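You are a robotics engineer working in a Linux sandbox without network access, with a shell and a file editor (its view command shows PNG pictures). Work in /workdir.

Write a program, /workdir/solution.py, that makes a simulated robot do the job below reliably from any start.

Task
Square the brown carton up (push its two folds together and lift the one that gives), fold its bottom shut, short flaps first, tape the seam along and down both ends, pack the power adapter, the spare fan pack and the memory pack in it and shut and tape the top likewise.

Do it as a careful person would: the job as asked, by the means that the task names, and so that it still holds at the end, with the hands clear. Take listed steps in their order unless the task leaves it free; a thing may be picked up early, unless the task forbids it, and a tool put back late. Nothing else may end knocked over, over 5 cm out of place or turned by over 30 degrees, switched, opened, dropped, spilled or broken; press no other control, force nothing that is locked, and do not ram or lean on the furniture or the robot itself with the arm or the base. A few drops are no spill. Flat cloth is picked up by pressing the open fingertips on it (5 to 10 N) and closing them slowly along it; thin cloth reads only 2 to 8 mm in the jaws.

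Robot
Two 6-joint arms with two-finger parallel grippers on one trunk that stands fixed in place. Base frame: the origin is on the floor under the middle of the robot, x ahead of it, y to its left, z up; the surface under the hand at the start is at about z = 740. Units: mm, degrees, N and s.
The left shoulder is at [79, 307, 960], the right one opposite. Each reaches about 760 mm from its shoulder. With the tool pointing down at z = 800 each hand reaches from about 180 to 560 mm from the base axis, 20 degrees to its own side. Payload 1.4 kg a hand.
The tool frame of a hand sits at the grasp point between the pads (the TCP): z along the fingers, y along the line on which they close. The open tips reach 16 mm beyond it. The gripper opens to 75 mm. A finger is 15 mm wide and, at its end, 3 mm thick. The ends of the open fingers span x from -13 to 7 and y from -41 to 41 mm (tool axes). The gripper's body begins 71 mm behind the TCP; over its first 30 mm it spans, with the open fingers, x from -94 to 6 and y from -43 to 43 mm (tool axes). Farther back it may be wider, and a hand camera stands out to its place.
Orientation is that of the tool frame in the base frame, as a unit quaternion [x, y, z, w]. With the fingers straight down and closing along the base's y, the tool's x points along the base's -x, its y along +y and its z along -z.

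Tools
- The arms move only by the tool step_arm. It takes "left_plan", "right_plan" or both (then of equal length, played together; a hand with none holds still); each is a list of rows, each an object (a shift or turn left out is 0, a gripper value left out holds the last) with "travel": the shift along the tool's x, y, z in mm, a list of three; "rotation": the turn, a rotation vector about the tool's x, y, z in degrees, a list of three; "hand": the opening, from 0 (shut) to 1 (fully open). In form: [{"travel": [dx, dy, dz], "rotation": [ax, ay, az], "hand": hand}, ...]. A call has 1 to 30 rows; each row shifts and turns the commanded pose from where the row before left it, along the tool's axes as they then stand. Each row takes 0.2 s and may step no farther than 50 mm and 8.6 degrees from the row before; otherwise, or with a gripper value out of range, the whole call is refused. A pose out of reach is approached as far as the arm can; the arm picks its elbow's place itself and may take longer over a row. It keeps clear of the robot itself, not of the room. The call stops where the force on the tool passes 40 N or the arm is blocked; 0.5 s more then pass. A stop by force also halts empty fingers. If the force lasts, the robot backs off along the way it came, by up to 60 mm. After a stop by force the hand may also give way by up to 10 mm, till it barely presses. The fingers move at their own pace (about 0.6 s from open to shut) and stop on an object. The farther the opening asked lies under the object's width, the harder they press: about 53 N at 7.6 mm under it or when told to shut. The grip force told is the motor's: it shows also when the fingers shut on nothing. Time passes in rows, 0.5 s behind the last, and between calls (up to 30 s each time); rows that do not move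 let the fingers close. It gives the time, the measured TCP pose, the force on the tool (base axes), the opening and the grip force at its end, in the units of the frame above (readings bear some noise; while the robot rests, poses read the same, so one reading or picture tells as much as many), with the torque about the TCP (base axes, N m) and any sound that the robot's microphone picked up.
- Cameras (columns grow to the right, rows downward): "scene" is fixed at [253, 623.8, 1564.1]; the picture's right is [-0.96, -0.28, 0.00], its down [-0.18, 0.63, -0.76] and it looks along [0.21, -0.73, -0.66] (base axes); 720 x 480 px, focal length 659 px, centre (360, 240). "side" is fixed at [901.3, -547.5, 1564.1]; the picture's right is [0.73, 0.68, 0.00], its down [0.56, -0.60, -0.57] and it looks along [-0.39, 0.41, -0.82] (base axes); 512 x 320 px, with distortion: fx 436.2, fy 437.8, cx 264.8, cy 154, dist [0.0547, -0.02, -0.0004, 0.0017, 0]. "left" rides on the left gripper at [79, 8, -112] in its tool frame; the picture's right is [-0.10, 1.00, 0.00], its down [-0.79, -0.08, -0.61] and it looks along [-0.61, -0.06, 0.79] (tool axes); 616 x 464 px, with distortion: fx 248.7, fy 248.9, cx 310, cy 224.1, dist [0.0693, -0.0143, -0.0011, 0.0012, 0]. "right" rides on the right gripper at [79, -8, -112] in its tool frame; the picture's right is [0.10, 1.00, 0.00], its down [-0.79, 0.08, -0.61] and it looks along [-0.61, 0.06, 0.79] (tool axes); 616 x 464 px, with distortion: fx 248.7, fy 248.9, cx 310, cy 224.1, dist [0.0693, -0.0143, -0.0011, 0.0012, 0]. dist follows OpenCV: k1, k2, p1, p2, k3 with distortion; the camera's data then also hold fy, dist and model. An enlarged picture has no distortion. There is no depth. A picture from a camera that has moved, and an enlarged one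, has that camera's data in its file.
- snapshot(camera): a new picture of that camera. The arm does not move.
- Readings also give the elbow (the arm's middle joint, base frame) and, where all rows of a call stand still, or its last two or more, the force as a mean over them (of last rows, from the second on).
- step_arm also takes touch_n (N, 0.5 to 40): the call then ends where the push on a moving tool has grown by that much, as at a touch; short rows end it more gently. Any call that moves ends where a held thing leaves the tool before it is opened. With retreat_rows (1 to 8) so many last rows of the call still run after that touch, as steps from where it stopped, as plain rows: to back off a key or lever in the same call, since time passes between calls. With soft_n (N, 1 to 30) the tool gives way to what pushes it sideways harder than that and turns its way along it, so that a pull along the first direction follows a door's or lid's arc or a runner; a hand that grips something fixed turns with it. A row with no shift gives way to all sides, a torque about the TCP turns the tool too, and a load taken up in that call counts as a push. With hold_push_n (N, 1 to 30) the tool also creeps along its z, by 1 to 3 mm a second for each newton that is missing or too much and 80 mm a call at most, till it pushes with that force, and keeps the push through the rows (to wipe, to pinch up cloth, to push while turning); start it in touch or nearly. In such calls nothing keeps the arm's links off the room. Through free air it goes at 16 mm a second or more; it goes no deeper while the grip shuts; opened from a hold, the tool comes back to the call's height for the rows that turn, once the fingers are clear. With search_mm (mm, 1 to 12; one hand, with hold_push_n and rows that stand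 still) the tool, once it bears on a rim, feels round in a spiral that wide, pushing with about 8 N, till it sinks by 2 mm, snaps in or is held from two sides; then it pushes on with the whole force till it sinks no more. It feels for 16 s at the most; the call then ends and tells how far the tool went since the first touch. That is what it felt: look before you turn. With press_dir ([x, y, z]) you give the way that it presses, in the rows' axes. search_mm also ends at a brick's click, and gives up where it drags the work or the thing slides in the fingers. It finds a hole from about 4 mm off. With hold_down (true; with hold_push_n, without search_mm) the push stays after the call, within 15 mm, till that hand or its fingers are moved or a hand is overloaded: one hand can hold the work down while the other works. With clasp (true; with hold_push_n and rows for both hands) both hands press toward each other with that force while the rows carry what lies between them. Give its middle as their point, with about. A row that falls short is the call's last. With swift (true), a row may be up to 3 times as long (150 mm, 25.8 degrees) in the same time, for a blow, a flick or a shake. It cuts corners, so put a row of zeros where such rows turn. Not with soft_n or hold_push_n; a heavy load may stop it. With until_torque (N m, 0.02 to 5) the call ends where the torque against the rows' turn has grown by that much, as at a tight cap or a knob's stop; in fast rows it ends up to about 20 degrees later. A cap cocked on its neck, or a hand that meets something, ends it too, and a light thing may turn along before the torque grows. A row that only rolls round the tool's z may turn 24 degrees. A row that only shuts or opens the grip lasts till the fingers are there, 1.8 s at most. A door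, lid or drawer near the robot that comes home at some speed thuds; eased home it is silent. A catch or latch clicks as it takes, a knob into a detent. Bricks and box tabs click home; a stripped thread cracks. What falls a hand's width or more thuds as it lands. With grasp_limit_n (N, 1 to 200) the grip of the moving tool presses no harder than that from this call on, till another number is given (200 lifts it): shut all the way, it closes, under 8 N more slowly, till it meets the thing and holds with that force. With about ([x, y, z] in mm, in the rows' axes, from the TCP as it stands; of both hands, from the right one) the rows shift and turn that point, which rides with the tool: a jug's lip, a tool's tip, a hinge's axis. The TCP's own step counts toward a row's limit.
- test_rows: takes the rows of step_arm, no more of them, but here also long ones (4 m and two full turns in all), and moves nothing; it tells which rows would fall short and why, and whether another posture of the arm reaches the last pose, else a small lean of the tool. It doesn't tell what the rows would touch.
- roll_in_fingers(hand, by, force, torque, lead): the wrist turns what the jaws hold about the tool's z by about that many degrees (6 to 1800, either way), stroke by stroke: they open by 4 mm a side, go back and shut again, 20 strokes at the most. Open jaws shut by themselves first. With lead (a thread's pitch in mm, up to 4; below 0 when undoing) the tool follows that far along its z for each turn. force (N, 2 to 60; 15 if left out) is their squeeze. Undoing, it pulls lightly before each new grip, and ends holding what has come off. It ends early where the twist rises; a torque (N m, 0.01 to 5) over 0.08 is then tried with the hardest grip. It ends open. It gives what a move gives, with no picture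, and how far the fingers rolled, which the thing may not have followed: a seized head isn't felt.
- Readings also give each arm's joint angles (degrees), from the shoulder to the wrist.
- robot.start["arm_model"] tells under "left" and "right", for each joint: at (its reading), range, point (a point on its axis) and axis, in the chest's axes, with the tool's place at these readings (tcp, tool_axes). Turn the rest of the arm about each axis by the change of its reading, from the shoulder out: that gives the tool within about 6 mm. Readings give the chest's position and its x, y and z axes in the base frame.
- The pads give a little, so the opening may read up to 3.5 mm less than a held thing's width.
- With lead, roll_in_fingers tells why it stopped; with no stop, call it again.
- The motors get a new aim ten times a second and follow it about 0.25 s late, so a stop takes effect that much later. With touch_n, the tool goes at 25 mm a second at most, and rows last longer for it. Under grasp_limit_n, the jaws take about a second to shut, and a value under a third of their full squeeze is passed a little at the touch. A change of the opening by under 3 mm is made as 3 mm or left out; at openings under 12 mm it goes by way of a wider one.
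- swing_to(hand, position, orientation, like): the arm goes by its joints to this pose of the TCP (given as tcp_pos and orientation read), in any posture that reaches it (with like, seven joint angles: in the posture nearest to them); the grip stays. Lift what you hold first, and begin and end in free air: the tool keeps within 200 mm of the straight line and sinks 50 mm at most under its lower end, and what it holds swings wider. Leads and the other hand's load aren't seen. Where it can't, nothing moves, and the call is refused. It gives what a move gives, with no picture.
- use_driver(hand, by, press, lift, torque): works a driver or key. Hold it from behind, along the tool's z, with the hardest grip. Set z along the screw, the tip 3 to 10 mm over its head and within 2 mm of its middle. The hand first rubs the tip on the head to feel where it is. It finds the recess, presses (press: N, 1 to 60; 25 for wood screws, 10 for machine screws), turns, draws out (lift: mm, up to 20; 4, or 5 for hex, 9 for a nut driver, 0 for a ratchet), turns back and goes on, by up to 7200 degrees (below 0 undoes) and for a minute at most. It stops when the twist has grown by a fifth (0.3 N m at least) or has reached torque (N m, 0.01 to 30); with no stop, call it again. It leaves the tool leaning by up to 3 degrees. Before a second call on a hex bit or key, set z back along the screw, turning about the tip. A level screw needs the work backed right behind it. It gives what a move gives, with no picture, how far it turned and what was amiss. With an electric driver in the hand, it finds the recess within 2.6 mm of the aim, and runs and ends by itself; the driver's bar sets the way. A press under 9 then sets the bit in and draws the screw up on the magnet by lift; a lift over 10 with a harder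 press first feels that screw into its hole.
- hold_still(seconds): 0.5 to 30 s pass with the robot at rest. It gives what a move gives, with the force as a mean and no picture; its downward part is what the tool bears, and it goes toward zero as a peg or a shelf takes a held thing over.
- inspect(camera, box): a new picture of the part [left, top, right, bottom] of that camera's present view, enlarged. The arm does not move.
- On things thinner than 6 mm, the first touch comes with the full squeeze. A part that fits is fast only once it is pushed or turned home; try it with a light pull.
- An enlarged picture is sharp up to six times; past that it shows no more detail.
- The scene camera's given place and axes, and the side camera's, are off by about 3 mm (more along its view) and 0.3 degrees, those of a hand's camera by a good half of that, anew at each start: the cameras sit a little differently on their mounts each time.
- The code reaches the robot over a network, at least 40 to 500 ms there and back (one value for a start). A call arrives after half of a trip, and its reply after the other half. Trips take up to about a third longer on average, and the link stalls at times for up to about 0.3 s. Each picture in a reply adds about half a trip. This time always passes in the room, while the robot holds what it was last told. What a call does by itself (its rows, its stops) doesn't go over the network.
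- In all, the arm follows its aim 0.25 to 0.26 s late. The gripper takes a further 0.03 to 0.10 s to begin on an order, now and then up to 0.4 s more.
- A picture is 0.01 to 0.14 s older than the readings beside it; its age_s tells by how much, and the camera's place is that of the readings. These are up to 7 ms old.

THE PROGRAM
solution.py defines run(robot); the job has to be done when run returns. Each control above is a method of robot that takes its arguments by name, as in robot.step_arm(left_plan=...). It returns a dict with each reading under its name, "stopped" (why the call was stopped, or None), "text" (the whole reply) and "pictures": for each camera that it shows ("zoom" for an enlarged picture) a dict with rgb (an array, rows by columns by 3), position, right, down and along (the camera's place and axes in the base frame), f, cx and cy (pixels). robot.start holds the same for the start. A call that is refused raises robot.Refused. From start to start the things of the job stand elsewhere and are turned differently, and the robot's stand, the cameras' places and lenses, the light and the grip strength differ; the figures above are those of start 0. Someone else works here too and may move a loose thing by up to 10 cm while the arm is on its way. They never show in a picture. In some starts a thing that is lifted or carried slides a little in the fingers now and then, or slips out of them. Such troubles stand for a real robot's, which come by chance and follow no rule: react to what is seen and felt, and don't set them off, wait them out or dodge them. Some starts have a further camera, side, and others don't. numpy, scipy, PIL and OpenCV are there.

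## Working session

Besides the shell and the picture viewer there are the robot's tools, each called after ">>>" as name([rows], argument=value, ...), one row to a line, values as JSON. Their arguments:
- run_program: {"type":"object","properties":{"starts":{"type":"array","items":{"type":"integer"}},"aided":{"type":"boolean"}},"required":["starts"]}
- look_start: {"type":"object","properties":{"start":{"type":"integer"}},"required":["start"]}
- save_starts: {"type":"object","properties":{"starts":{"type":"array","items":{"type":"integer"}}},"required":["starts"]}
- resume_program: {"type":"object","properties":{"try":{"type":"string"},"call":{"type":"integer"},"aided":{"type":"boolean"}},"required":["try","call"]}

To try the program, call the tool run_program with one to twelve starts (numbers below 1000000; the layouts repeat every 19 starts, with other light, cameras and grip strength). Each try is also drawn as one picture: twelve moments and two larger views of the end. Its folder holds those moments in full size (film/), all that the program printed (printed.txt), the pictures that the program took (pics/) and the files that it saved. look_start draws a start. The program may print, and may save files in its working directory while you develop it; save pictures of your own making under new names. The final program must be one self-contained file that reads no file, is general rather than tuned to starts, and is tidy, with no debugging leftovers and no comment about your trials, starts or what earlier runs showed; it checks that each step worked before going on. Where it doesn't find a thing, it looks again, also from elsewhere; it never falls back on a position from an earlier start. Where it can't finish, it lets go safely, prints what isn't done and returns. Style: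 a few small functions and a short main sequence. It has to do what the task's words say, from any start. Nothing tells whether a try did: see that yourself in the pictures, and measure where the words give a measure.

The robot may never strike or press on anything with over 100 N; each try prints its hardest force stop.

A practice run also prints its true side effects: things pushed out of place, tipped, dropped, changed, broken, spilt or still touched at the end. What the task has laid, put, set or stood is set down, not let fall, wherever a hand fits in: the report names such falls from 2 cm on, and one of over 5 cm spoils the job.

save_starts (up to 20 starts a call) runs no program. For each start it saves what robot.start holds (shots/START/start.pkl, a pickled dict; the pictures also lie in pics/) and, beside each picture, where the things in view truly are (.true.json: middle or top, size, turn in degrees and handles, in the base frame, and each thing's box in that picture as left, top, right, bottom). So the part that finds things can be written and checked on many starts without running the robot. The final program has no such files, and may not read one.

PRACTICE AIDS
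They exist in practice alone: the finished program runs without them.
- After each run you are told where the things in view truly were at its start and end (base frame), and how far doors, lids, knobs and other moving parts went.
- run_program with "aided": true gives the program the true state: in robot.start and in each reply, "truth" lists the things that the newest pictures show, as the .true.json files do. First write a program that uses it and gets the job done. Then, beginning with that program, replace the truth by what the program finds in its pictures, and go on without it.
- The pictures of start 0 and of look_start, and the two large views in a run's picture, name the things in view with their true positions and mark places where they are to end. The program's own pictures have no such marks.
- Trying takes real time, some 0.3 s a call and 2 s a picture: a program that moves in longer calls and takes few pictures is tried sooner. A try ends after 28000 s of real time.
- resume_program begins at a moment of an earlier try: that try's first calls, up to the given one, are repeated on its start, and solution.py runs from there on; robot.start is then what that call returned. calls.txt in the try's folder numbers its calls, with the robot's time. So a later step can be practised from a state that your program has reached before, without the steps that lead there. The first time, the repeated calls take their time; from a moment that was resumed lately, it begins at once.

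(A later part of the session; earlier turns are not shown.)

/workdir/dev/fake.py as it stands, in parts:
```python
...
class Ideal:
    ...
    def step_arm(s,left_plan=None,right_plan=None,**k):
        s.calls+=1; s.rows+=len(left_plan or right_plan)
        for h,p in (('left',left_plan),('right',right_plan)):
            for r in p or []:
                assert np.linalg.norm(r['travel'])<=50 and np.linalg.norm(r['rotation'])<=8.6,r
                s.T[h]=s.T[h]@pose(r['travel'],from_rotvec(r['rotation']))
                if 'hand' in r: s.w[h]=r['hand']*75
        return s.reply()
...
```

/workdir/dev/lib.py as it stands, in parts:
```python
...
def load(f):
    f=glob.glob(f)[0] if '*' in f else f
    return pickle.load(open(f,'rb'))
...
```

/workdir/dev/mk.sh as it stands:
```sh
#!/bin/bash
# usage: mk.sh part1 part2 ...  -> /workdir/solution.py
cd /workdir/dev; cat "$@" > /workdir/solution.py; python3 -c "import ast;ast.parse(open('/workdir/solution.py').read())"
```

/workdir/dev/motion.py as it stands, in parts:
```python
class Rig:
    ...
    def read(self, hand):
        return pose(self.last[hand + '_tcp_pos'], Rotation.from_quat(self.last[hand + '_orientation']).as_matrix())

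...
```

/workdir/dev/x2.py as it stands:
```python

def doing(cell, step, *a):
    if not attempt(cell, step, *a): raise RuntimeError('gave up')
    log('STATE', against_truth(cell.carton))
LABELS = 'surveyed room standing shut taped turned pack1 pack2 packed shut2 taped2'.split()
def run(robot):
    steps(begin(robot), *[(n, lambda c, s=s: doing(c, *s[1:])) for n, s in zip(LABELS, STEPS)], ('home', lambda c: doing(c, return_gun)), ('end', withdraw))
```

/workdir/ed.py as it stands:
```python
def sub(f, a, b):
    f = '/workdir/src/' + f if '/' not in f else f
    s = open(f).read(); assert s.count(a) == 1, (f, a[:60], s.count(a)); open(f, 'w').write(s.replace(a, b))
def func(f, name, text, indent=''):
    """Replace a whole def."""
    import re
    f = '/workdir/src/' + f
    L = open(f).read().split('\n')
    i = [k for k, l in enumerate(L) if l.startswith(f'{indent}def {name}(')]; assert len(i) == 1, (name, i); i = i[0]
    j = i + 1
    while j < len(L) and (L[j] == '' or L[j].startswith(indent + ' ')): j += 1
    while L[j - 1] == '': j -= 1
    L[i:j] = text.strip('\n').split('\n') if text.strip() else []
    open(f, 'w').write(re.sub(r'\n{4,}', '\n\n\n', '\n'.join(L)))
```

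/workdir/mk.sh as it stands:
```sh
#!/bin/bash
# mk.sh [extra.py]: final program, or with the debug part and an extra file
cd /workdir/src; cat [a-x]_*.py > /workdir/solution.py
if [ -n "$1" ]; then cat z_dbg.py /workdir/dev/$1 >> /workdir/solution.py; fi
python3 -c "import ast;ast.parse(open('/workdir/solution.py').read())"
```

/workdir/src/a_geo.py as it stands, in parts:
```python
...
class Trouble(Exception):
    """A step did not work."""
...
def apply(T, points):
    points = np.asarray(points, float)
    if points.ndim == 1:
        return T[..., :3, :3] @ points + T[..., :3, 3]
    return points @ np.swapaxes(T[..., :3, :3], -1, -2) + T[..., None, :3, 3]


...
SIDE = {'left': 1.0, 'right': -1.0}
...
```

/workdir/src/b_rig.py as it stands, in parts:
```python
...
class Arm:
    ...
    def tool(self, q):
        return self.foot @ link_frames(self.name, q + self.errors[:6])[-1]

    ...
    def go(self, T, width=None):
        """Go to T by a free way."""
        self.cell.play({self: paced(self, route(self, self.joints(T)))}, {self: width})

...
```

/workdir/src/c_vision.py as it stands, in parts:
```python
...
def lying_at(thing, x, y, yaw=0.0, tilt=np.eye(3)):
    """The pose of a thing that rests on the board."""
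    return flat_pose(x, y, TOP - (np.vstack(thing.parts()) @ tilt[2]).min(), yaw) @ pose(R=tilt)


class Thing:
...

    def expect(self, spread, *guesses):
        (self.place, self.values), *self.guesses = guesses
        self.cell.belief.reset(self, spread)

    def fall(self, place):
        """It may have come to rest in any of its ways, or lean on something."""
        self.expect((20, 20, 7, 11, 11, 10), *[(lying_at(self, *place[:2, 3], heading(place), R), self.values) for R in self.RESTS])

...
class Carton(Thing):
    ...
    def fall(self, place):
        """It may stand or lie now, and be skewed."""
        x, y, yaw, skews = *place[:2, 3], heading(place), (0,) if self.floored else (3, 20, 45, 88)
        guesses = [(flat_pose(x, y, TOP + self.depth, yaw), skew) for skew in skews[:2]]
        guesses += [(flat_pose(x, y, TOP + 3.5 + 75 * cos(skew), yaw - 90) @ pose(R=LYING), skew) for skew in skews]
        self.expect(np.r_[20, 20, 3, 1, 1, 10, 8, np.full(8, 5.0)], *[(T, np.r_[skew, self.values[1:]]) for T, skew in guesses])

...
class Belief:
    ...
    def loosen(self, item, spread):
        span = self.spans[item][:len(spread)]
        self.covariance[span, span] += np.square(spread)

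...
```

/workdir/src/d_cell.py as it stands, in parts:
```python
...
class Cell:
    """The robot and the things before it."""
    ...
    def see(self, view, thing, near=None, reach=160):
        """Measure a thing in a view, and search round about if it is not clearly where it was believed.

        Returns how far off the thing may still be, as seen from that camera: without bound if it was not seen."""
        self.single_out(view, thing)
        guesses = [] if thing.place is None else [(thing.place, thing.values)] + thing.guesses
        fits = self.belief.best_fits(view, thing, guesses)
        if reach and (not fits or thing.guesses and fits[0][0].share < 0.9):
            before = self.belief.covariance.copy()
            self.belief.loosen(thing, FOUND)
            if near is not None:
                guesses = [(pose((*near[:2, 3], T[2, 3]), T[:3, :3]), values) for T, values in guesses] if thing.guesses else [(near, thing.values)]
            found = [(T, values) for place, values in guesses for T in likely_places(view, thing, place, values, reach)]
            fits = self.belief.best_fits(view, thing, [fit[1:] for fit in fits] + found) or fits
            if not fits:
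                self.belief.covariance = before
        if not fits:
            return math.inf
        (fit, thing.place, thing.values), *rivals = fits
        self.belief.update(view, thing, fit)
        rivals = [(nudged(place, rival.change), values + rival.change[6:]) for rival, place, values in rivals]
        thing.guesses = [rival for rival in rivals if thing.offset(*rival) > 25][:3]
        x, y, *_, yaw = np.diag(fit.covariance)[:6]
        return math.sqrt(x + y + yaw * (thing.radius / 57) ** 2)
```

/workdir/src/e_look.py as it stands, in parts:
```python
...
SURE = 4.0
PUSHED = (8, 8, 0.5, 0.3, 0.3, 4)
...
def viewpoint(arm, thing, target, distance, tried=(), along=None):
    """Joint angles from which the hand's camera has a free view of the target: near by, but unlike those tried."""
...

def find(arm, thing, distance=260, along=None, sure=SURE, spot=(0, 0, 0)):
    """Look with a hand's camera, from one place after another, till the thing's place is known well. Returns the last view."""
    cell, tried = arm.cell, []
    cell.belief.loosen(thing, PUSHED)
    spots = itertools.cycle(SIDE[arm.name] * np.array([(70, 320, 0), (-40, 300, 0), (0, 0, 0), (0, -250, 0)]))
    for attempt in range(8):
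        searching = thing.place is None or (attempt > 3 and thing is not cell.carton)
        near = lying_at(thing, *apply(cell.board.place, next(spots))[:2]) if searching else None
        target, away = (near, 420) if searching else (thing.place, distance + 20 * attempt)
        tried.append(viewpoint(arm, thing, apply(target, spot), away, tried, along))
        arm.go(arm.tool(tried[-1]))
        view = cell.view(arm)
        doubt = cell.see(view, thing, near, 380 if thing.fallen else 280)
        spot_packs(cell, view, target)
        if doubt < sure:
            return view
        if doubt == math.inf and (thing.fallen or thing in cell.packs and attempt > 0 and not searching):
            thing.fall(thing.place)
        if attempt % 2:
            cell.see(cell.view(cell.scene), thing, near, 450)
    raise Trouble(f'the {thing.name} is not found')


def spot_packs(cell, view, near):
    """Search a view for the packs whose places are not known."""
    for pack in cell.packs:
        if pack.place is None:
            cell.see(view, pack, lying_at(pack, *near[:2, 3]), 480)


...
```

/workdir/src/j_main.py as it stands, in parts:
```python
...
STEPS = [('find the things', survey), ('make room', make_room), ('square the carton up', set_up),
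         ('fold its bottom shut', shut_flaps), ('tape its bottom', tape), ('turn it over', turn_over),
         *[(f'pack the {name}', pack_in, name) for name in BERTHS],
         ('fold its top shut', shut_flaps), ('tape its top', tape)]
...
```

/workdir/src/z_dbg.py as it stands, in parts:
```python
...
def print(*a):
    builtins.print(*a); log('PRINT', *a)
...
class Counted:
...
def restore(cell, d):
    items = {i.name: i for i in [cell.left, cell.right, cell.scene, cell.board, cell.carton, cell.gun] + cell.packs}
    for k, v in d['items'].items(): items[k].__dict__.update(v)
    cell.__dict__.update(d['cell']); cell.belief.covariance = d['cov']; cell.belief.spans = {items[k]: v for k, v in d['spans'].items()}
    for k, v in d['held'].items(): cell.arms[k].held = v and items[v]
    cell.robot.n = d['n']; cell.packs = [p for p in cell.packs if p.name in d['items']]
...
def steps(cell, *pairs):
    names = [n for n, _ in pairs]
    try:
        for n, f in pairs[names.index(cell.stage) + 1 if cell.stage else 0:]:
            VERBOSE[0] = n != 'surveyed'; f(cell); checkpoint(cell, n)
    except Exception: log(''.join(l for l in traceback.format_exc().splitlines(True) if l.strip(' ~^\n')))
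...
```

View /workdir/v/a.png

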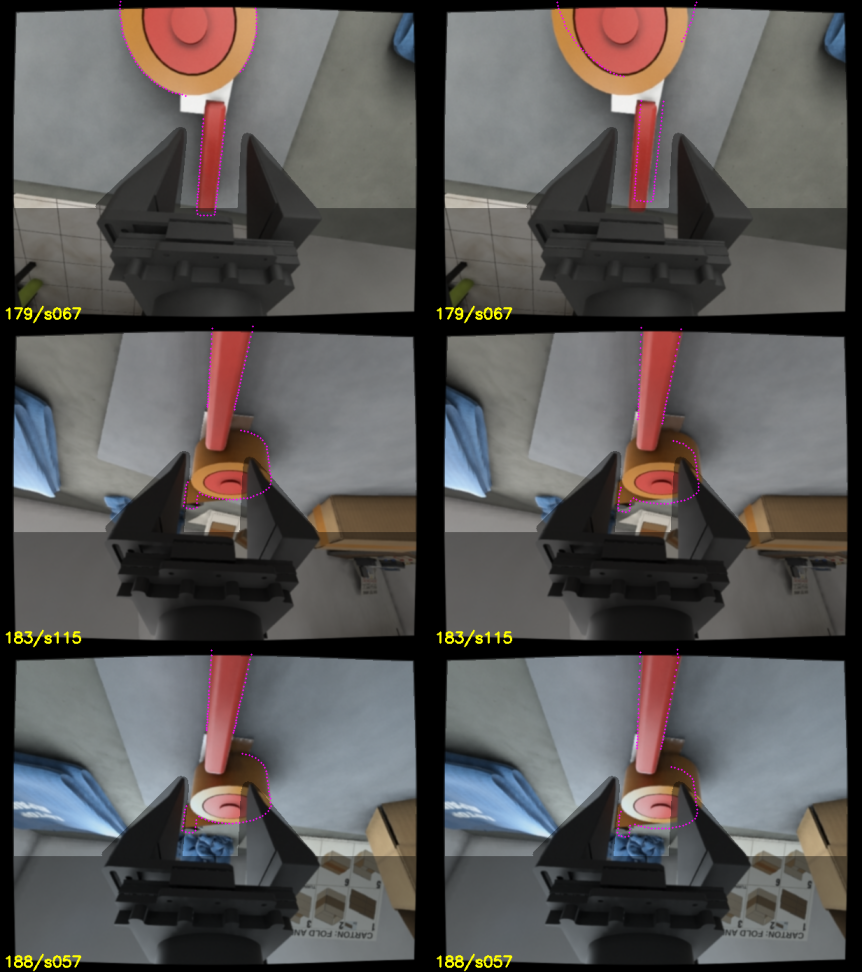

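```bash
cd /workdir && python3 - <<'E'
exec(open('ed.py').read())
func('e_look.py','find','''def find(arm, thing, distance=260, along=None, sure=SURE, spot=(0, 0, 0)):
    """Look with a hand's camera, from one place after another, till the thing's place is known well. Returns the last view.

    After a miss, more is thought possible: another way of lying, or what a poor view has ruled out."""
    cell, tried, missed, first_guesses = arm.cell, [], True, thing.all_guesses()
    cell.belief.loosen(thing, PUSHED)
    spots = itertools.cycle(SIDE[arm.name] * np.array([(70, 320, 0), (-40, 300, 0), (0, 0, 0), (0, -250, 0)]))
    for attempt in range(8):
        searching = thing.place is None or (attempt > 3 and missed and thing is not cell.carton)
        near = lying_at(thing, *apply(cell.board.place, next(spots))[:2]) if searching else None
        target, away = (near, 420) if searching else (thing.place, distance + 20 * attempt)
        tried.append(viewpoint(arm, thing, apply(target, spot), away, tried, along))
        arm.go(arm.tool(tried[-1]))
        view = cell.view(arm)
        doubt = cell.see(view, thing, near, 380 if thing.fallen else 280)
        spot_packs(cell, view, target)
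        if doubt < sure:
            return view
        missed = doubt == math.inf
        if missed and (thing.fallen or thing in cell.packs and attempt > 0 and not searching):
            thing.fall(thing.place)
        elif missed and thing is cell.carton:
            thing.guesses = list(first_guesses)
        if attempt % 2:
            cell.see(cell.view(cell.scene), thing, near, 450)
    raise Trouble(f'the {thing.name} is not found')
''')
sub('d_cell.py',"        guesses = [] if thing.place is None else [(thing.place, thing.values)] + thing.guesses\n","        guesses = thing.all_guesses()\n")
sub('c_vision.py','''    def expect(self, spread, *guesses):
''','''    def all_guesses(self):
        return [] if self.place is None else [(self.place, self.values)] + self.guesses

    def expect(self, spread, *guesses):
''')
E
grep -n "fallen" src/*.py | grep -v z_dbg; cat dev/x10.py; grep -n "CHECKPOINT" runs/119_start186/log.txt runs/119_start188/log.txt; sed -n 100,151p src/z_dbg.py
```

```text
src/b_rig.py:136:        thing.fallen = True
src/c_vision.py:209:    allowed = thing.cell.on_board(grid, -130 if thing.fallen else -30) & (distance < reach)
src/c_vision.py:252:        self.place, self.values, self.guesses, self.fallen = None, np.zeros(0), [], False
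src/d_cell.py:77:            foot = pose((290 if self.gun.fallen else 197, 0, 0), rot(Y, 24))
src/e_look.py:56:        doubt = cell.see(view, thing, near, 380 if thing.fallen else 280)
src/e_look.py:61:        if missed and (thing.fallen or thing in cell.packs and attempt > 0 and not searching):
src/h_pack.py:213:        if pack.fallen:
src/i_tape.py:39:    """Take the fallen gun by its handle and roll it toward its proper side. Let go aslant, it sinks down on that side.
src/i_tape.py:86:    if gun.fallen:
src/i_tape.py:109:        cell.gun.fallen = True
src/i_tape.py:195:        if gun.fallen:
src/i_tape.py:202:            gun.fallen = False
exec(open('/workdir/dev/x2.py').read())
def run(robot):
    cell = Cell(Counted(robot)); restore(cell, pickle.load(open('/workdir/runs/111_start160/s041.pkl', 'rb'))['state']); cell.last = robot.start; cell.stage = 'surveyed'
    steps(cell, *[(n, lambda c, s=s: doing(c, *s[1:])) for n, s in zip(LABELS, STEPS)][:2])
runs/119_start186/log.txt:45:CHECKPOINT surveyed 39 t 88.5
runs/119_start186/log.txt:60:CHECKPOINT room 57 t 116.8
runs/119_start186/log.txt:91:CHECKPOINT standing 97 t 212.8
runs/119_start186/log.txt:139:CHECKPOINT shut 161 t 365.8
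runs/119_start186/log.txt:226:CHECKPOINT taped 253 t 583.3
runs/119_start186/log.txt:278:CHECKPOINT turned 327 t 742.4
runs/119_start186/log.txt:297:CHECKPOINT pack1 347 t 790.7
runs/119_start186/log.txt:317:CHECKPOINT pack2 373 t 854.1
runs/119_start186/log.txt:369:CHECKPOINT packed 443 t 997.6
runs/119_start186/log.txt:408:CHECKPOINT shut2 491 t 1113.1
runs/119_start186/log.txt:484:CHECKPOINT taped2 567 t 1305.2
runs/119_start186/log.txt:499:CHECKPOINT home 583 t 1330.1
runs/119_start186/log.txt:502:CHECKPOINT end 589 t 1341.5
runs/119_start188/log.txt:28:CHECKPOINT surveyed 35 t 71.4
runs/119_start188/log.txt:43:CHECKPOINT room 53 t 106.0
runs/119_start188/log.txt:74:CHECKPOINT standing 93 t 200.2
runs/119_start188/log.txt:120:CHECKPOINT shut 153 t 353.9
runs/119_start188/log.txt:207:CHECKPOINT taped 243 t 578.3
runs/119_start188/log.txt:236:CHECKPOINT turned 278 t 661.6
runs/119_start188/log.txt:256:CHECKPOINT pack1 302 t 719.5
runs/119_start188/log.txt:275:CHECKPOINT pack2 322 t 765.9
runs/119_start188/log.txt:294:CHECKPOINT packed 342 t 813.1
runs/119_start188/log.txt:333:CHECKPOINT shut2 390 t 933.3
runs/119_start188/log.txt:481:CHECKPOINT taped2 580 t 1382.8
runs/119_start188/log.txt:496:CHECKPOINT home 596 t 1411.5
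runs/119_start188/log.txt:499:CHECKPOINT end 602 t 1423.8
    ok = _see(self, view, thing, *a, **k); _pics[0] += 1
    log(f'see{_pics[0]} {view.eye.name} {thing.name}', f'{view.fit.share:.2f}/{view.fit.count} d{ok:.1f} {against_truth(thing)}' if ok < 1e9 else 'NO')
    Image.fromarray(overlay(view, [thing], f'{_pics[0]} {thing.name} {ok:.1f}')).save(f's{_pics[0]:03d}.jpg', quality=88)
    if ok > 1e9 or KEEP: open(f's{_pics[0]:03d}.pkl', 'wb').write(before)
    return ok
KEEP = True
Cell.see, Belief.update, Cell.prepared = see, update, prepared
def shot(cell, camera='scene', point=None, half=250):
    r = cell.robot.snapshot(camera=camera); p = r['pictures'][camera]
    if point is not None:
        v = View(cell.scene, p); u, w = v.project(np.array(point, float)); H, W = p['rgb'].shape[:2]
        a = min(half * p['f'] / np.linalg.norm(np.array(point) - p['position']), W / 2); b = a * H / W
        u, w = np.clip(u, a, W - a), np.clip(w, b, H - b)
        p = cell.robot.inspect(camera=camera, box=[int(u - a), int(w - b), int(u + a), int(w + b)])['pictures']['zoom']
    _pics[0] += 1; Image.fromarray(p['rgb']).save(f's{_pics[0]:03d}.jpg', quality=88); log(f'   shot{_pics[0]}')
VERBOSE = [False]
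_play = Cell.play
def play(self, paths, widths, **options):
    try:
        return _play(self, paths, widths, **options)
    finally:
        watch(self, sys._getframe(1).f_code.co_name)
        if VERBOSE[0] and sys._getframe(1).f_code.co_name != 'go':
            t = carton_truth(self); C = t[0] if t else self.carton.place
            o = ''
            for a in paths:
                p = apply(inv(C) @ a.place @ inv(a.hold), ROLLER) if a.held is self.gun else apply(inv(C), a.tip)
                o += f' {a.name[0]} {ints(p)} F{ints(C[:3, :3].T @ a.force)}' + (f' w{a.width:.0f}' if a.width > 1 else '')
            log(f'[{self.robot.n}]' + o, '|', '' if t is None else f'{ints(C[:3, 3])} y{heading(C):.0f} t{np.degrees(np.arccos(min(1, np.abs(C[2, :3]).max()))):.0f} ' + ints(t[1][:5]))
Cell.play = play
_was = {}
def watch(cell, how):
    for name, t in truth(cell).items():
        if name in NAMES.values() or name == 'brown carton':
            p, held = np.array(t['centre']), any(a.held and NAMES.get(a.held.name, 'brown carton') == name for a in cell.arms.values())
            if name in _was and not held and not _was[name][1] and np.linalg.norm(p - _was[name][0]) > 20 and (name != 'brown carton' or how == 'go' == _was[name][2] ):
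                log('MOVED', name, ints(_was[name][0]), '->', ints(p), 'in', how, 'call', _was[name][3], cell.robot.n)
            _was[name] = p, held, how, cell.robot.n
    for a in cell.arms.values():
        if a.held: _was.pop(NAMES.get(a.held.name, 'brown carton'), None)
_check_hold = check_hold
def check_hold(arm):
    h = arm.hold; r = _check_hold(arm); d = h @ inv(arm.hold); log('HOLD', arm.held.name, ints(d[:3, 3]), ints(rotvec(d[:3, :3]))); return r
_Trouble_init = Trouble.__init__
def _ti(self, *a):
    _Trouble_init(self, *a); log('TROUBLE', a[0][:110], '<', ' '.join(f.name for f in traceback.extract_stack()[::-1][1:9] if f.name not in ('play', 'move', 'attempt', 'run', '<lambda>'))[:90])
Trouble.__init__ = _ti
def _logged(f):
    def g(*a):
        r = f(*a); log('RESULT', f.__name__, r); return r
    return g
upper_side, lies_inside, tape_shows, fold_short, crease_left_flap = map(_logged, (upper_side, lies_inside, tape_shows, fold_short, crease_left_flap))
```

```bash
cd /workdir && sed -n 262,270p runs/119_start186/calls.txt; cat > dev/x10.py <<'E'
exec(open('/workdir/dev/x2.py').read())
_viewpoint, _first = viewpoint, [True]
def viewpoint(arm, *a):
    return arm.order if _first and _first.pop() else _viewpoint(arm, *a)
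def run(robot):
    cell = Cell(Counted(robot)); restore(cell, pickle.load(open('/workdir/runs/119_start186/s093.pkl', 'rb'))['state']); cell.last = robot.start; cell.stage = 'taped'
    steps(cell, *[(n, lambda c, s=s: doing(c, *s[1:])) for n, s in zip(LABELS, STEPS)][:6])
E
./mk.sh x10.py
```

```text
262 609.7 s step_arm
263 613.8 s step_arm
264 618.0 s step_arm
265 618.9 s swing_to
266 620.9 s step_arm
267 621.0 s snapshot
268 626.2 s step_arm
269 626.3 s snapshot
270 627.3 s snapshot
```

>>> resume_program(try="119_start186", call=267, aided=true)

```text
start 186: the program ran to its end; ended at 661 s after 21 calls; force stops 0; side effects: none; picture: runs/120_start186/film.png
truly, at the start (base frame, mm): brown carton middle [375.0, -129.0, 750.0], turned -90.0 degrees; power adapter middle [526.0, 106.0, 763.0], turned -71.0 degrees; brown carton inside top [335.0, -129.0, 826.0], turned -90.0 degrees; spare fan pack middle [302.0, 67.0, 761.0], turned -155.0 degrees; memory pack middle [420.0, 240.0, 757.0], turned -104.0 degrees; brown carton left bottom flap middle [295.0, -94.0, 756.0], turned to 0.0 degrees (shut 90.0, open 0.0); brown carton front bottom flap middle [291.0, -129.0, 750.0], turned to 0.0 degrees (shut 90.0, open 0.0); brown carton left wall middle [375.0, -94.0, 756.0], turned to 2.0 degrees (shut 90.0, open 0.0); brown carton back bottom flap middle [292.0, -279.0, 759.0], turned to 0.0 degrees (shut 90.0, open 0.0); grey work board middle [405.0, -204.0, 744.0], turned -90.0 degrees; brown carton back wall middle [375.0, -279.0, 759.0], turned to 178.0 degrees (shut 90.0, open 0.0); brown carton left top flap middle [455.0, -93.0, 756.0], turned to 0.0 degrees (shut 90.0, open 0.0); brown carton front top flap middle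 [459.0, -128.0, 750.0], turned to 0.0 degrees (shut 90.0, open 0.0); brown carton right bottom flap middle [296.0, -314.0, 752.0], turned to -0.0 degrees (shut 90.0, open 0.0); brown carton right wall middle [375.0, -314.0, 752.0], turned to 2.0 degrees (shut 90.0, open 0.0); brown carton back top flap middle [459.0, -278.0, 759.0], turned to 0.0 degrees (shut 90.0, open 0.0)
truly, at the end (base frame, mm): brown carton middle [475.0, -64.0, 795.0], turned -47.0 degrees; power adapter middle [526.0, 106.0, 763.0], turned -71.0 degrees; brown carton inside top [419.0, -117.0, 756.0], turned -47.0 degrees; spare fan pack middle [331.0, 103.0, 761.0], turned 175.0 degrees; memory pack middle [420.0, 242.0, 757.0], turned -103.0 degrees; brown carton left top flap middle [345.0, -38.0, 875.0], turned to 0.0 degrees (shut 90.0, open 0.0); brown carton front top flap middle [476.0, -64.0, 879.0], turned to -1.5 degrees (shut 90.0, open 0.0); brown carton left wall middle [345.0, -38.0, 795.0], turned to 87.6 degrees (shut 90.0, open 0.0); brown carton back top flap middle [368.0, -174.0, 879.0], turned to 0.7 degrees (shut 90.0, open 0.0); brown carton left bottom flap middle [372.0, -65.0, 754.0], turned to 89.9 degrees (shut 90.0, open 0.0); red tape gun middle [402.0, -510.0, 777.0], turned 24.0 degrees; brown carton front bottom flap middle [448.0, -91.0, 750.0], turned to 90.2 degrees (shut 90.0, open 0.0); brown carton back wall middle [368.0, -174.0, 795.0], turned to 92.4 degrees (shut 90.0, open 0.0); brown carton back bottom flap middle [395.0, -148.0, 750.0], turned to 90.2 degrees (shut 90.0, open 0.0); brown carton right top flap middle [498.0, -200.0, 875.0], turned to -0.0 degrees (shut 90.0, open 0.0); grey work board middle [405.0, -204.0, 744.0], turned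 -90.0 degrees
truly, parts that move: brown carton left bottom flap turns from 90 (shut) to 0 (open) degrees: 0 at the start, 0 to 172 on the way, 89.9 at the end; brown carton front bottom flap turns from 90 (shut) to 0 (open) degrees: 0 at the start, -4.1 to 90.4 on the way, 90.2 at the end; brown carton left wall turns from 90 (shut) to 0 (open) degrees: 2 at the start, 2 to 135 on the way, 87.6 at the end; brown carton back bottom flap turns from 90 (shut) to 0 (open) degrees: 0 at the start, -13.8 to 90.3 on the way, 90.2 at the end; brown carton back wall turns from 90 (shut) to 0 (open) degrees: 178 at the start, 45 to 178 on the way, 92.4 at the end; brown carton left top flap turns from 90 (shut) to 0 (open) degrees: 0 at the start, 0 to 0 on the way, 0 at the end; brown carton front top flap turns from 90 (shut) to 0 (open) degrees: 0 at the start, -11.5 to 1.3 on the way, -1.5 at the end; brown carton right bottom flap turns from 90 (shut) to 0 (open) degrees: -0 at the start, -0 to 97.8 on the way, 89.9 at the end
```

```bash
cd /workdir && grep -v "^\[" runs/120_start186/log.txt | cut -c1-160; cat src/i_tape.py
```

```text
see1 left carton 0.71/100 d6.9 err -4,-11,37,-2 T 2,91,90,90,90 E 2,90,90,89,90
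see2 left carton NO
see3 scene carton NO
see4 left carton 0.98/173 d2.0 err 1,2,2,1 T 2,91,?,90,90 E -3,-1,1,3,2
RESULT upper_side wall
see5 scene carton NO
see6 left carton 0.98/156 d5.7 err -1,5,2,1 T 2,91,?,90,90 E -3,-1,1,2,1
see7 left carton 0.84/87 d5.6 err -2,5,8,0 T -2,0,0,1,-2 E -3,-2,1,2,1
HOLD carton 0,0,-2 -2,-4,0
see8 left carton 0.94/96 d4.0 err 1,-1,1,0 T -2,0,0,1,-2 E -3,-2,1,1,-1
RESULT upper_side mouth
STATE err 1,-1,1,0 T -2,0,0,1,-2 E -3,-2,1,1,-1
CHECKPOINT turned 288 t 660.6


# ---------------------------------------------------------------- taping

def gun_holds(leans, side):
    return np.array([tip_at((-50, -17.5, -14), aim((sin(a), 0, -cos(a)), side * X)) for a in leans])


WORKING_HOLD = gun_holds([18], 1)
TURNING_HOLDS = np.vstack([gun_holds((25, 15, 33, 40), -1), gun_holds((18, 5, 30), 1)])
ROLLS = np.arange(0, 360, 10)
LAYING_TILTS = [rot(Y, min(21 * sin(roll), 0)) @ rot(X, roll) for roll in (0, -12, 12, -25, 25, -40, 40, -55, -90, -100, 180)]


def rolled_holds(rolls):
    """Holds all round the gun's handle."""
    holds = np.vstack([gun_holds(range(-50, 61, 10), side) for side in (1, -1)])
    return np.vstack([pose((0, -17.5, 0), rot(X, roll)) @ pose((-8, 17.5, 6)) @ holds for roll in rolls])


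def laying(cell, holds):
    """Which of these holds, the earlier the better, can lay the gun on the board with its hub most nearly upward, and where."""
    arm, gun, home = cell.right, cell.gun, cell.gun_home
    x, y, turn = (a.ravel() for a in np.meshgrid((-100, -60, -20), (0, 50, 100), range(-180, 180, 20)))
    for tilt in LAYING_TILTS:
        places = lying_at(gun, home[0, 3] + x, home[1, 3] + y, heading(home) + turn, tilt)
        T = places[:, None] @ holds
        room = np.minimum(joint_margin(arm.joints(np.array([T, backed(T, 60)]))).min(0) - 4, room_round(gun, places)[:, None] - 15)
        if (room > 0).any():
            room[room > 0] = np.minimum(room[room > 0], room_at(arm, gun, T[room > 0], cell.obstacles()[:1], 58))
        if (room > 0).any():
            score = np.minimum(room, 10) - 1000 * (room <= 0) - (np.abs(turn) + 2 * x - y)[:, None] / 20 - np.arange(len(holds)) / 5
            k, best = np.unravel_index(score.argmax(), score.shape)
            return best, places[k]
    return None, None


def right_gun(cell):
    """Take the fallen gun by its handle and roll it toward its proper side. Let go aslant, it sinks down on that side.

    The jaws may meet the handle askew: they turn it till its nearest faces lie between them."""
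    arm, gun, grips, seats = cell.right, cell.gun, rolled_holds(ROLLS), rolled_holds(90 * np.round(ROLLS / 90))
    ground = box_around(np.eye(4), block((0, -2000, 0), (2000, 2000, apply(gun.place, np.vstack(gun.parts()))[:, 2].min() - 3)))
    T = gun.place @ grips
    room = np.minimum(room_at(arm, gun, T, [ground, box_around(gun.place, gun.parts()[0])], 58), joint_margin(arm.joints(backed(T, 60))) - 4)
    order = np.argsort(rows_between(grips, seats, 100, 4) - np.minimum(room, 10))
    order = order[room[order] > np.clip(room.max() - 5, -4, 2)][:150]
    best, place = laying(cell, seats[order])
    if place is None:
        shove(gun, lambda places: -np.linalg.norm(places[:, :3, 3] - cell.gun_home[:3, 3] + 120 * X, axis=1))
        return
    take(arm, gun, lambda: grips[order[best]], 58, 23, 200, backed)
    arm.carry(gun, seats[order[best]])
    arm.move(raised(arm.aim, 45), step=12)
    arm.go(raised(place @ arm.hold, 50))
    put(arm, place, 70, backed)
    gun.fall(place)


def shift_gun(cell, place):
    """Lay the gun in another place, or as far toward it as the wrist can turn it at one go, or else wherever the hand can."""
    arm, gun = cell.right, cell.gun
    for share in (1, 0.7, 0.4):
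        goal = between(gun.place, place, share)
        if np.minimum(room_at(arm, gun, gun.place @ TURNING_HOLDS), room_at(arm, gun, goal @ TURNING_HOLDS)).max() > 2:
            take(arm, gun, lambda: best_hold(arm, gun, TURNING_HOLDS, goal), 55, 23, 200)
            put(arm, goal, 55)
            return
    right_gun(cell)


def handy_place(cell):
    """The nearest place for the gun from which the right hand can take it in the hold for taping."""
    arm, gun, here = cell.right, cell.gun, cell.gun.place
    x, y, turn = (a.ravel() for a in np.meshgrid(np.arange(-120, 31, 15), np.arange(-40, 61, 20), np.arange(0, 91, 6)))
    places = flat_pose(here[0, 3] + x, here[1, 3] + y, here[2, 3], heading(here) + turn)
    skin = apply(places, gun.skin())
    gaps = np.min([box_gap(skin, box).min(-1) for box in cell.obstacles(but=[gun])[1:]], 0)
    room = np.minimum(room_at(arm, gun, places @ WORKING_HOLD[0]), np.max([room_at(arm, gun, places @ hold) for hold in TURNING_HOLDS], 0))
    cost = np.hypot(x, y) + turn + 15 * np.maximum(10 - room, 0) + 5 * np.maximum(60 - gaps, 0) + 500 * ~cell.on_board(places[:, :3, 3], 70)
    return places[cost.argmin()]


def take_gun(cell):
    arm, gun = cell.right, cell.gun
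    if gun.fallen:
        return_gun(cell)
    find(arm, gun, 300)
    if cell.gun_home is None:
        cell.gun_home = gun.place
    if room_at(arm, gun, gun.place @ WORKING_HOLD).max() < 2:
        shift_gun(cell, handy_place(cell))
        find(arm, gun, 300)
    take(arm, gun, lambda: best_hold(arm, gun, WORKING_HOLD), 55, 23, 200)
    arm.move(raised(arm.aim, 45), step=12)


def roller_at(arm, point, nose, force=(0, 0, 0)):
    """The aim with which the gun's roller pushes at a point of the carton's frame, with the gun's nose down by an angle."""
    C, R = arm.cell.carton.place, rot(Z, 180) @ rot(Y, nose) @ rot(X, 90)
    return arm.pushing(C @ pose(point - R @ ROLLER, R) @ arm.hold, C[:3, :3] @ force, apply(inv(arm.hold), ROLLER))


def hold_long_flaps(cell):
    """The left fingers straddle the seam near its end and press both long flaps shut. The gun waits by the other end."""
    arm, R = cell.left, aim((-1, 0, -1.2), -Z)
    approach(cell.carton, 72, lambda: {arm: at(arm, R, (70, 0, 145)), cell.right: roller_at(cell.right, (-170, 0, 27 if cell.carton.floored else 5), 96)})
    if not check_hold(cell.right):
        cell.gun.fallen = True
        raise Trouble('the tape gun has slid in the jaws')
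    arm.move(at(arm, R, (68, 0, 95)), at(arm, R, (68, 0, 70), (0, 0, -4)), step=10)
    arm.move(*[at(arm, R, (68, 0, 52), (0, 0, -5))] * 3, step=6, width=42)
    arm.hold_down(16)
    if not 41 < tip_height(arm) < 59:
        raise Trouble('the long flaps do not shut')


def flattest_nose(arm):
    """The gun goes down the left end as nearly level as the robot's pole lets the wrist behind it."""
    for nose in range(24, 37, 2):
        middles, radii = arm.balls(arm.joints(roller_at(arm, (133, 0, 30), nose)))
        if (box_gap(middles, box_around(np.eye(4), POLE)) - radii).min() > 12:
            break
    return nose


def lay_tape(cell):
    """Roll the tape up the right end, along the seam and down the left end, and cut it there.

    Once the tape sticks, the gun cannot leave before the cut, so it goes on after a stop."""
    left, right, aside = cell.left, cell.right, 0.0
    low, flat = -3 if cell.carton.floored else -18, flattest_nose(right)

    def roll(*legs):
        nonlocal aside
        for x, z, nose, push, press in legs:
            try:
                right.move(roller_at(right, (x, aside, z), nose, (push, 0, -press)), step=5, turn=3)
            except Trouble:
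                if right.held is None:
                    raise
            off = apply(inv(cell.carton.place) @ right.place @ inv(right.hold), ROLLER)[1]
            aside = np.clip(aside - 0.6 * off, -12, 12)
    roll((-150, low, 96, 0, 0), (-136, low, 96, 0, 0), (-123, low, 96, 4, 0), (-123, 18, 96, 5, 0), (-123, 43, 96, 5, 0), (-125, 50, 96, 0, 0),
         (-122, 66, 88, 0, 0), (-104, 66, 80, 0, 0), (-102, 58, 76, 0, 5), (-80, 58, 71, 1, 8), (-55, 58, 66, 1, 8))
    R = aim((-0.62, 0.7, -0.35), -Z)
    left.lift_off(at(left, aim((-1, 0, -1.2), -Z), (100, -20, 90)))
    left.move(at(left, R, (80, -90, 90)), width=0)
    left.move(at(left, R, (68, -58, 70)), at(left, R, (68, -56, 47), (0, 0, -4)), step=10)
    left.hold_down(12)
    roll(*[(x, 58, 60 - x / 10, 1.5, 8) for x in (-25, 5, 35, 65, 95)], (108, 58, 46, 1, 4), (135, 44, 43, 0, 0), (133, 30, 38, 0, 0), (133, 30, flat, 0, 0),
         (122, 30, flat, -4, 0), (122, 10, flat, -4, 0), *[(123, low - 3, nose, -3.5, 0) for nose in (flat, 42, 60)], (160, low, 58, 0, 0))
    left.lift_off(at(left, R, (75, -110, 100)))


def tape_shows(arm):
    """Whether the tape stands out from the card on this hand's half of the seam and down that end."""
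    carton, end, shown = arm.cell.carton, SIDE[arm.name], np.zeros(2, bool)
    spots = np.array([[(end * x, 0, 47.5) for x in (10, 50, 90)], [(end * 113.5, 0, z) for z in (35, 27, 19)]])
    for aside in (0, 0.8, -0.8):
        view = find(arm, carton, 310, carton.place[:3, :3] @ (-1.5 * end, aside, -1), 3 * SURE, (80 * end, 0, 20))
        pixels = np.array([view.project(apply(carton.place, spots + y * Y)) for y in (-42, -9, 9, 42)])
        tints = np.log(sample(view.rgb, pixels) + 8)
        contrast = np.linalg.norm(tints[1] + tints[2] - tints[0] - tints[3], axis=-1) / 2 * sample(view.inside, pixels).min(0)
        shown |= np.median(contrast, 1) > 0.13
        if shown.all():
            break
    rest(arm)
    return shown.all() and min(carton.values[3:5]) > 80


def tape(cell):
    left, right, carton = cell.left, cell.right, cell.carton
    for _ in range(3):
        if min(carton.values[3:5]) > 80 and tape_shows(right) and tape_shows(left):
            return
        shut_flaps(cell)
        recentre(cell)
        rest(left)
        take_gun(cell)
        hold_long_flaps(cell)
        expect_flaps(carton, (90, 90, 90, 90))
        lay_tape(cell)
        rest(left)
        right.move(roller_at(right, (170, 0, 110), 60), step=15, turn=4)
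        put_back(right)
        look_at_flaps(cell)
    raise Trouble('the tape does not hold')


def return_gun(cell):
    gun = cell.gun
    for _ in range(7):
        find(cell.right, gun, 300)
        if gun.fallen:
            find(cell.right, gun, 300, (0.7, 0.4, -1))
        if gun.place[2, 2] < 0.98 or not cell.on_board(gun.place[:3, 3], 70):
            right_gun(cell)
        elif gun.offset(cell.gun_home, gun.values) > 25:
            shift_gun(cell, cell.gun_home)
        else:
            gun.fallen = False
            return
    raise Trouble('the tape gun is not back in its place')
```

```bash
cd /workdir && grep -h -A1 "can't take that pose" runs/{09,10,11}*/log.txt | grep -v "^--" | cut -c1-200 | sed 's/hand out of reach, approached as far as the arm can//' | tail -24; cat > solution.py <<'E'
def run(robot):
    print([l for l in robot.start['text'].split('\n') if 'joint' in l or 'tcp' in l or 'orient' in l])
    for h in ('left', 'right'):
        r = robot.step_arm(**{h + '_plan': [{}, {}]})
        print([l for l in r['text'].split('\n') if h in l])
E
python3 - <<'E'
import pickle
s=pickle.load(open('/workdir/shots/0/start.pkl','rb'))
print([(j['range']) for j in s['arm_model']['left']['joints']] if 'joints' in s['arm_model']['left'] else s['arm_model']['left'])
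E
```

```text
      [1591] right : row 1 (row 1: the arm can't take that pose from this posture; short by 0.0 mm and 4.0 degrees)
TROUBLE a move was stopped: out of reach < stay let_go put put_back tape
      [435] right : row 1 (row 1: the arm can't take that pose from this posture; short by 0.0 mm and 5.0 degrees)
TROUBLE a move was stopped: out of reach < stay let_go put put_back tape
      [173] left : row 1 (row 1: the arm can't take that pose from this posture; short by 0.0 mm and 3.0 degrees)
TROUBLE a move was stopped: out of reach < stay set_down stand_up set_up doing
      [227] right : row 1 (row 1: the arm can't take that pose from this posture; short by 0.0 mm and 3.0 degrees)
TROUBLE a move was stopped: out of reach < stay let_go put put_back tape
{'at': [-21.69, 5.92, 0.01, 103.24, 70.69, 90.77, -21.6], 'range': [[-148.0, 173.0], [-88.0, 118.0], [0.0, 0.0], [2.0, 175.0], [-88.0, 88.0], [2.0, 178.0], [-118.0, 118.0]], 'point': [[60.0, 300.0, -40.9], [78.6, 307.4, 0.0], [78.6, 307.4, 0.0], [103.9, 317.4, 262.6], [337.2, 410.3, 238.8], [374.1, 424.9, 164.9], [337.3, 410.8, 129.5]], 'axis': [[0.0, 0.0, -1.0], [-0.3696, 0.9292, 0.0], [0.0, 0.0, 0.0], [-0.3696, 0.9292, 0.0], [-0.3696, 0.9292, 0.0], [0.9292, 0.3696, 0.0024], [0.0027, -0.0133, 0.9999]], 'slides': [False, False, False, False, False, False, False], 'tcp': [293.0, 412.5, -1.3], 'tool_axes': [[-1.0, -0.0016, 0.0027], [-0.0015, 0.9999, 0.0133], [-0.0027, 0.0133, -0.9999]]}
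```

>>> resume_program(try="119_start182", call=172)

```text
start 182: the program ran to its end; ended at 343 s after 2 calls; force stops 0; side effects: parcel back bottom is still touched; picture: runs/121_start182/film.png
truly, at the start (base frame, mm): brown carton middle [426.0, -93.0, 750.0], turned -99.0 degrees; power adapter middle [552.0, 82.0, 763.0], turned -87.0 degrees; brown carton inside top [387.0, -87.0, 826.0], turned -99.0 degrees; spare fan pack middle [316.0, 104.0, 761.0], turned 111.0 degrees; memory pack middle [534.0, 178.0, 758.0], turned -30.0 degrees; brown carton back bottom flap middle [319.0, -228.0, 759.0], turned to 0.0 degrees (shut 90.0, open 0.0); brown carton back wall middle [402.0, -241.0, 759.0], turned to 178.0 degrees (shut 90.0, open 0.0); brown carton front bottom flap middle [343.0, -80.0, 750.0], turned to 0.0 degrees (shut 90.0, open 0.0); grey work board middle [460.0, -180.0, 744.0], turned -90.0 degrees; brown carton left bottom flap middle [353.0, -46.0, 756.0], turned to 0.0 degrees (shut 90.0, open 0.0); brown carton back top flap middle [485.0, -254.0, 759.0], turned to 0.0 degrees (shut 90.0, open 0.0); brown carton left wall middle [432.0, -58.0, 756.0], turned to 2.0 degrees (shut 90.0, open 0.0); brown carton front top flap middle [509.0, -106.0, 750.0], turned to 0.0 degrees (shut 90.0, open 0.0); brown carton left top flap middle [510.0, -71.0, 756.0], turned to 0.0 degrees (shut 90.0, open 0.0); red tape gun middle [456.0, -488.0, 777.0], turned 6.0 degrees
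truly, at the end (base frame, mm): brown carton middle [355.0, -138.0, 869.0], turned -47.0 degrees; power adapter middle [431.0, 226.0, 763.0], turned -73.0 degrees; brown carton inside top [411.0, -85.0, 909.0], turned -47.0 degrees; spare fan pack middle [333.0, 136.0, 761.0], turned 118.0 degrees; memory pack middle [534.0, 178.0, 758.0], turned -30.0 degrees; brown carton back bottom flap middle [497.0, -73.0, 953.0], turned to -3.8 degrees (shut 90.0, open 0.0); brown carton back wall middle [495.0, -75.0, 869.0], turned to 109.5 degrees (shut 90.0, open 0.0); brown carton left bottom flap middle [350.0, -25.0, 949.0], turned to 1.3 degrees (shut 90.0, open 0.0); brown carton right bottom flap middle [501.0, -188.0, 949.0], turned to -0.0 degrees (shut 90.0, open 0.0); brown carton front bottom flap middle [356.0, -138.0, 953.0], turned to 0.5 degrees (shut 90.0, open 0.0); brown carton left wall middle [349.0, -24.0, 869.0], turned to 70.5 degrees (shut 90.0, open 0.0); brown carton right wall middle [502.0, -188.0, 869.0], turned to 70.5 degrees (shut 90.0, open 0.0); brown carton back top flap middle [495.0, -75.0, 786.0], turned to 0.0 degrees (shut 90.0, open 0.0); brown carton left top flap middle [349.0, -24.0, 790.0], turned to 0.0 degrees (shut 90.0, open 0.0); brown carton right top flap middle [501.0, -188.0, 790.0], turned to 0.2 degrees (shut 90.0, open 0.0); brown carton front top flap middle [356.0, -137.0, 786.0], turned to 1.9 degrees (shut 90.0, open 0.0)
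truly, parts that move: brown carton back bottom flap turns from 90 (shut) to 0 (open) degrees: 0 at the start, -19 to 0 on the way, -3.8 at the end; brown carton back wall turns from 90 (shut) to 0 (open) degrees: 178 at the start, 45 to 178 on the way, 109.5 at the end; brown carton front bottom flap turns from 90 (shut) to 0 (open) degrees: 0 at the start, 0 to 0.5 on the way, 0.5 at the end; brown carton left bottom flap turns from 90 (shut) to 0 (open) degrees: 0 at the start, -0.1 to 2.7 on the way, 1.3 at the end; brown carton back top flap turns from 90 (shut) to 0 (open) degrees: 0 at the start, 0 to 0 on the way, 0 at the end; brown carton left wall turns from 90 (shut) to 0 (open) degrees: 2 at the start, 2 to 135 on the way, 70.5 at the end; brown carton front top flap turns from 90 (shut) to 0 (open) degrees: 0 at the start, 0 to 5.3 on the way, 1.9 at the end; brown carton left top flap turns from 90 (shut) to 0 (open) degrees: 0 at the start, 0 to 0 on the way, 0 at the end
['left_tcp_pos: [476.9, -56.8, 993.1]', 'left_orientation: [0.314, 0.755, -0.255, 0.516]', 'left_joint angles: [37.3, 19.0, 0.0, 106.5, -15.3, 79.2, -0.3]', 'right_tcp_pos: [289.6, -399.0, 990.7]', 'right_orientation: [0.185, 0.983, -0.015, 0.006]', 'right_joint angles: [-22.2, 3.8, 0.0, 98.1, 77.1, 91.5, -0.9]', "left joints allow a turn about the tool's z of: [120.0, -120.0]"]
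['left_tcp_pos: [476.8, -56.9, 993.2]', 'left_orientation: [0.314, 0.755, -0.255, 0.516]', 'left_wrist_force: [-0.7, 1.7, 3.5]', 'left_mean force: [-0.45, 1.45, 3.96]', 'left_torque: [0.14, 0.12, 0.01]', 'left_gripper_width: 2.9', 'left_grip_force: 33.2', 'left_joint angles: [37.3, 19.0, 0.0, 106.5, -15.4, 79.1, -0.3]', 'left_elbow: [144.1, 235.9, 1210.0]', "left joints allow a turn about the tool's z of: [120.0, -120.0]"]
['right_tcp_pos: [289.5, -399.0, 990.7]', 'right_orientation: [0.185, 0.983, -0.015, 0.006]', 'right_wrist_force: [0.5, -0.1, -1.1]', 'right_mean force: [0.31, -0.39, 0.12]', 'right_torque: [-0.05, 0.0, -0.02]', 'right_gripper_width: 0.0', 'right_grip_force: 40.5', 'right_joint angles: [-22.2, 3.7, 0.0, 98.1, 77.1, 91.5, -0.9]', 'right_elbow: [95.0, -314.1, 1223.1]', "right joints allow a turn about the tool's z of: [120.0, -120.0]"]
```

```bash
cd /workdir && ./mk.sh && cp solution.py dev/solution_122.py && python3 -m pyflakes solution.py 2>&1 | head; wc solution.py; awk 'length>150' solution.py | wc -l; export OMP_NUM_THREADS=1; (timeout 500 python3 dev/t14.py 2>&1 | cut -c1-12 | tr '\n' ' '); cmp solution.py dev/solution_122.py
```

```text
python3.13: No module named pyflakes
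 2024 12575 96560 solution.py
2
0 OK 3323 -- 1 OK 3220 -  2 OK 3191 -- 3 OK 3251 -- 4 OK 3294 -- 5 OK 3289 -- 6 OK 3429 -- 7 OK 3149 -  8 OK 3388 -- 9 OK 3445 -- 10 OK 3323 - 11 OK 3316 - 12 OK 3245 - 13 OK 3226 - 14 OK 3310 - 15 OK 3155 - 16 OK 3295 - 17 OK 3196 - 18 OK 3242 - 
```

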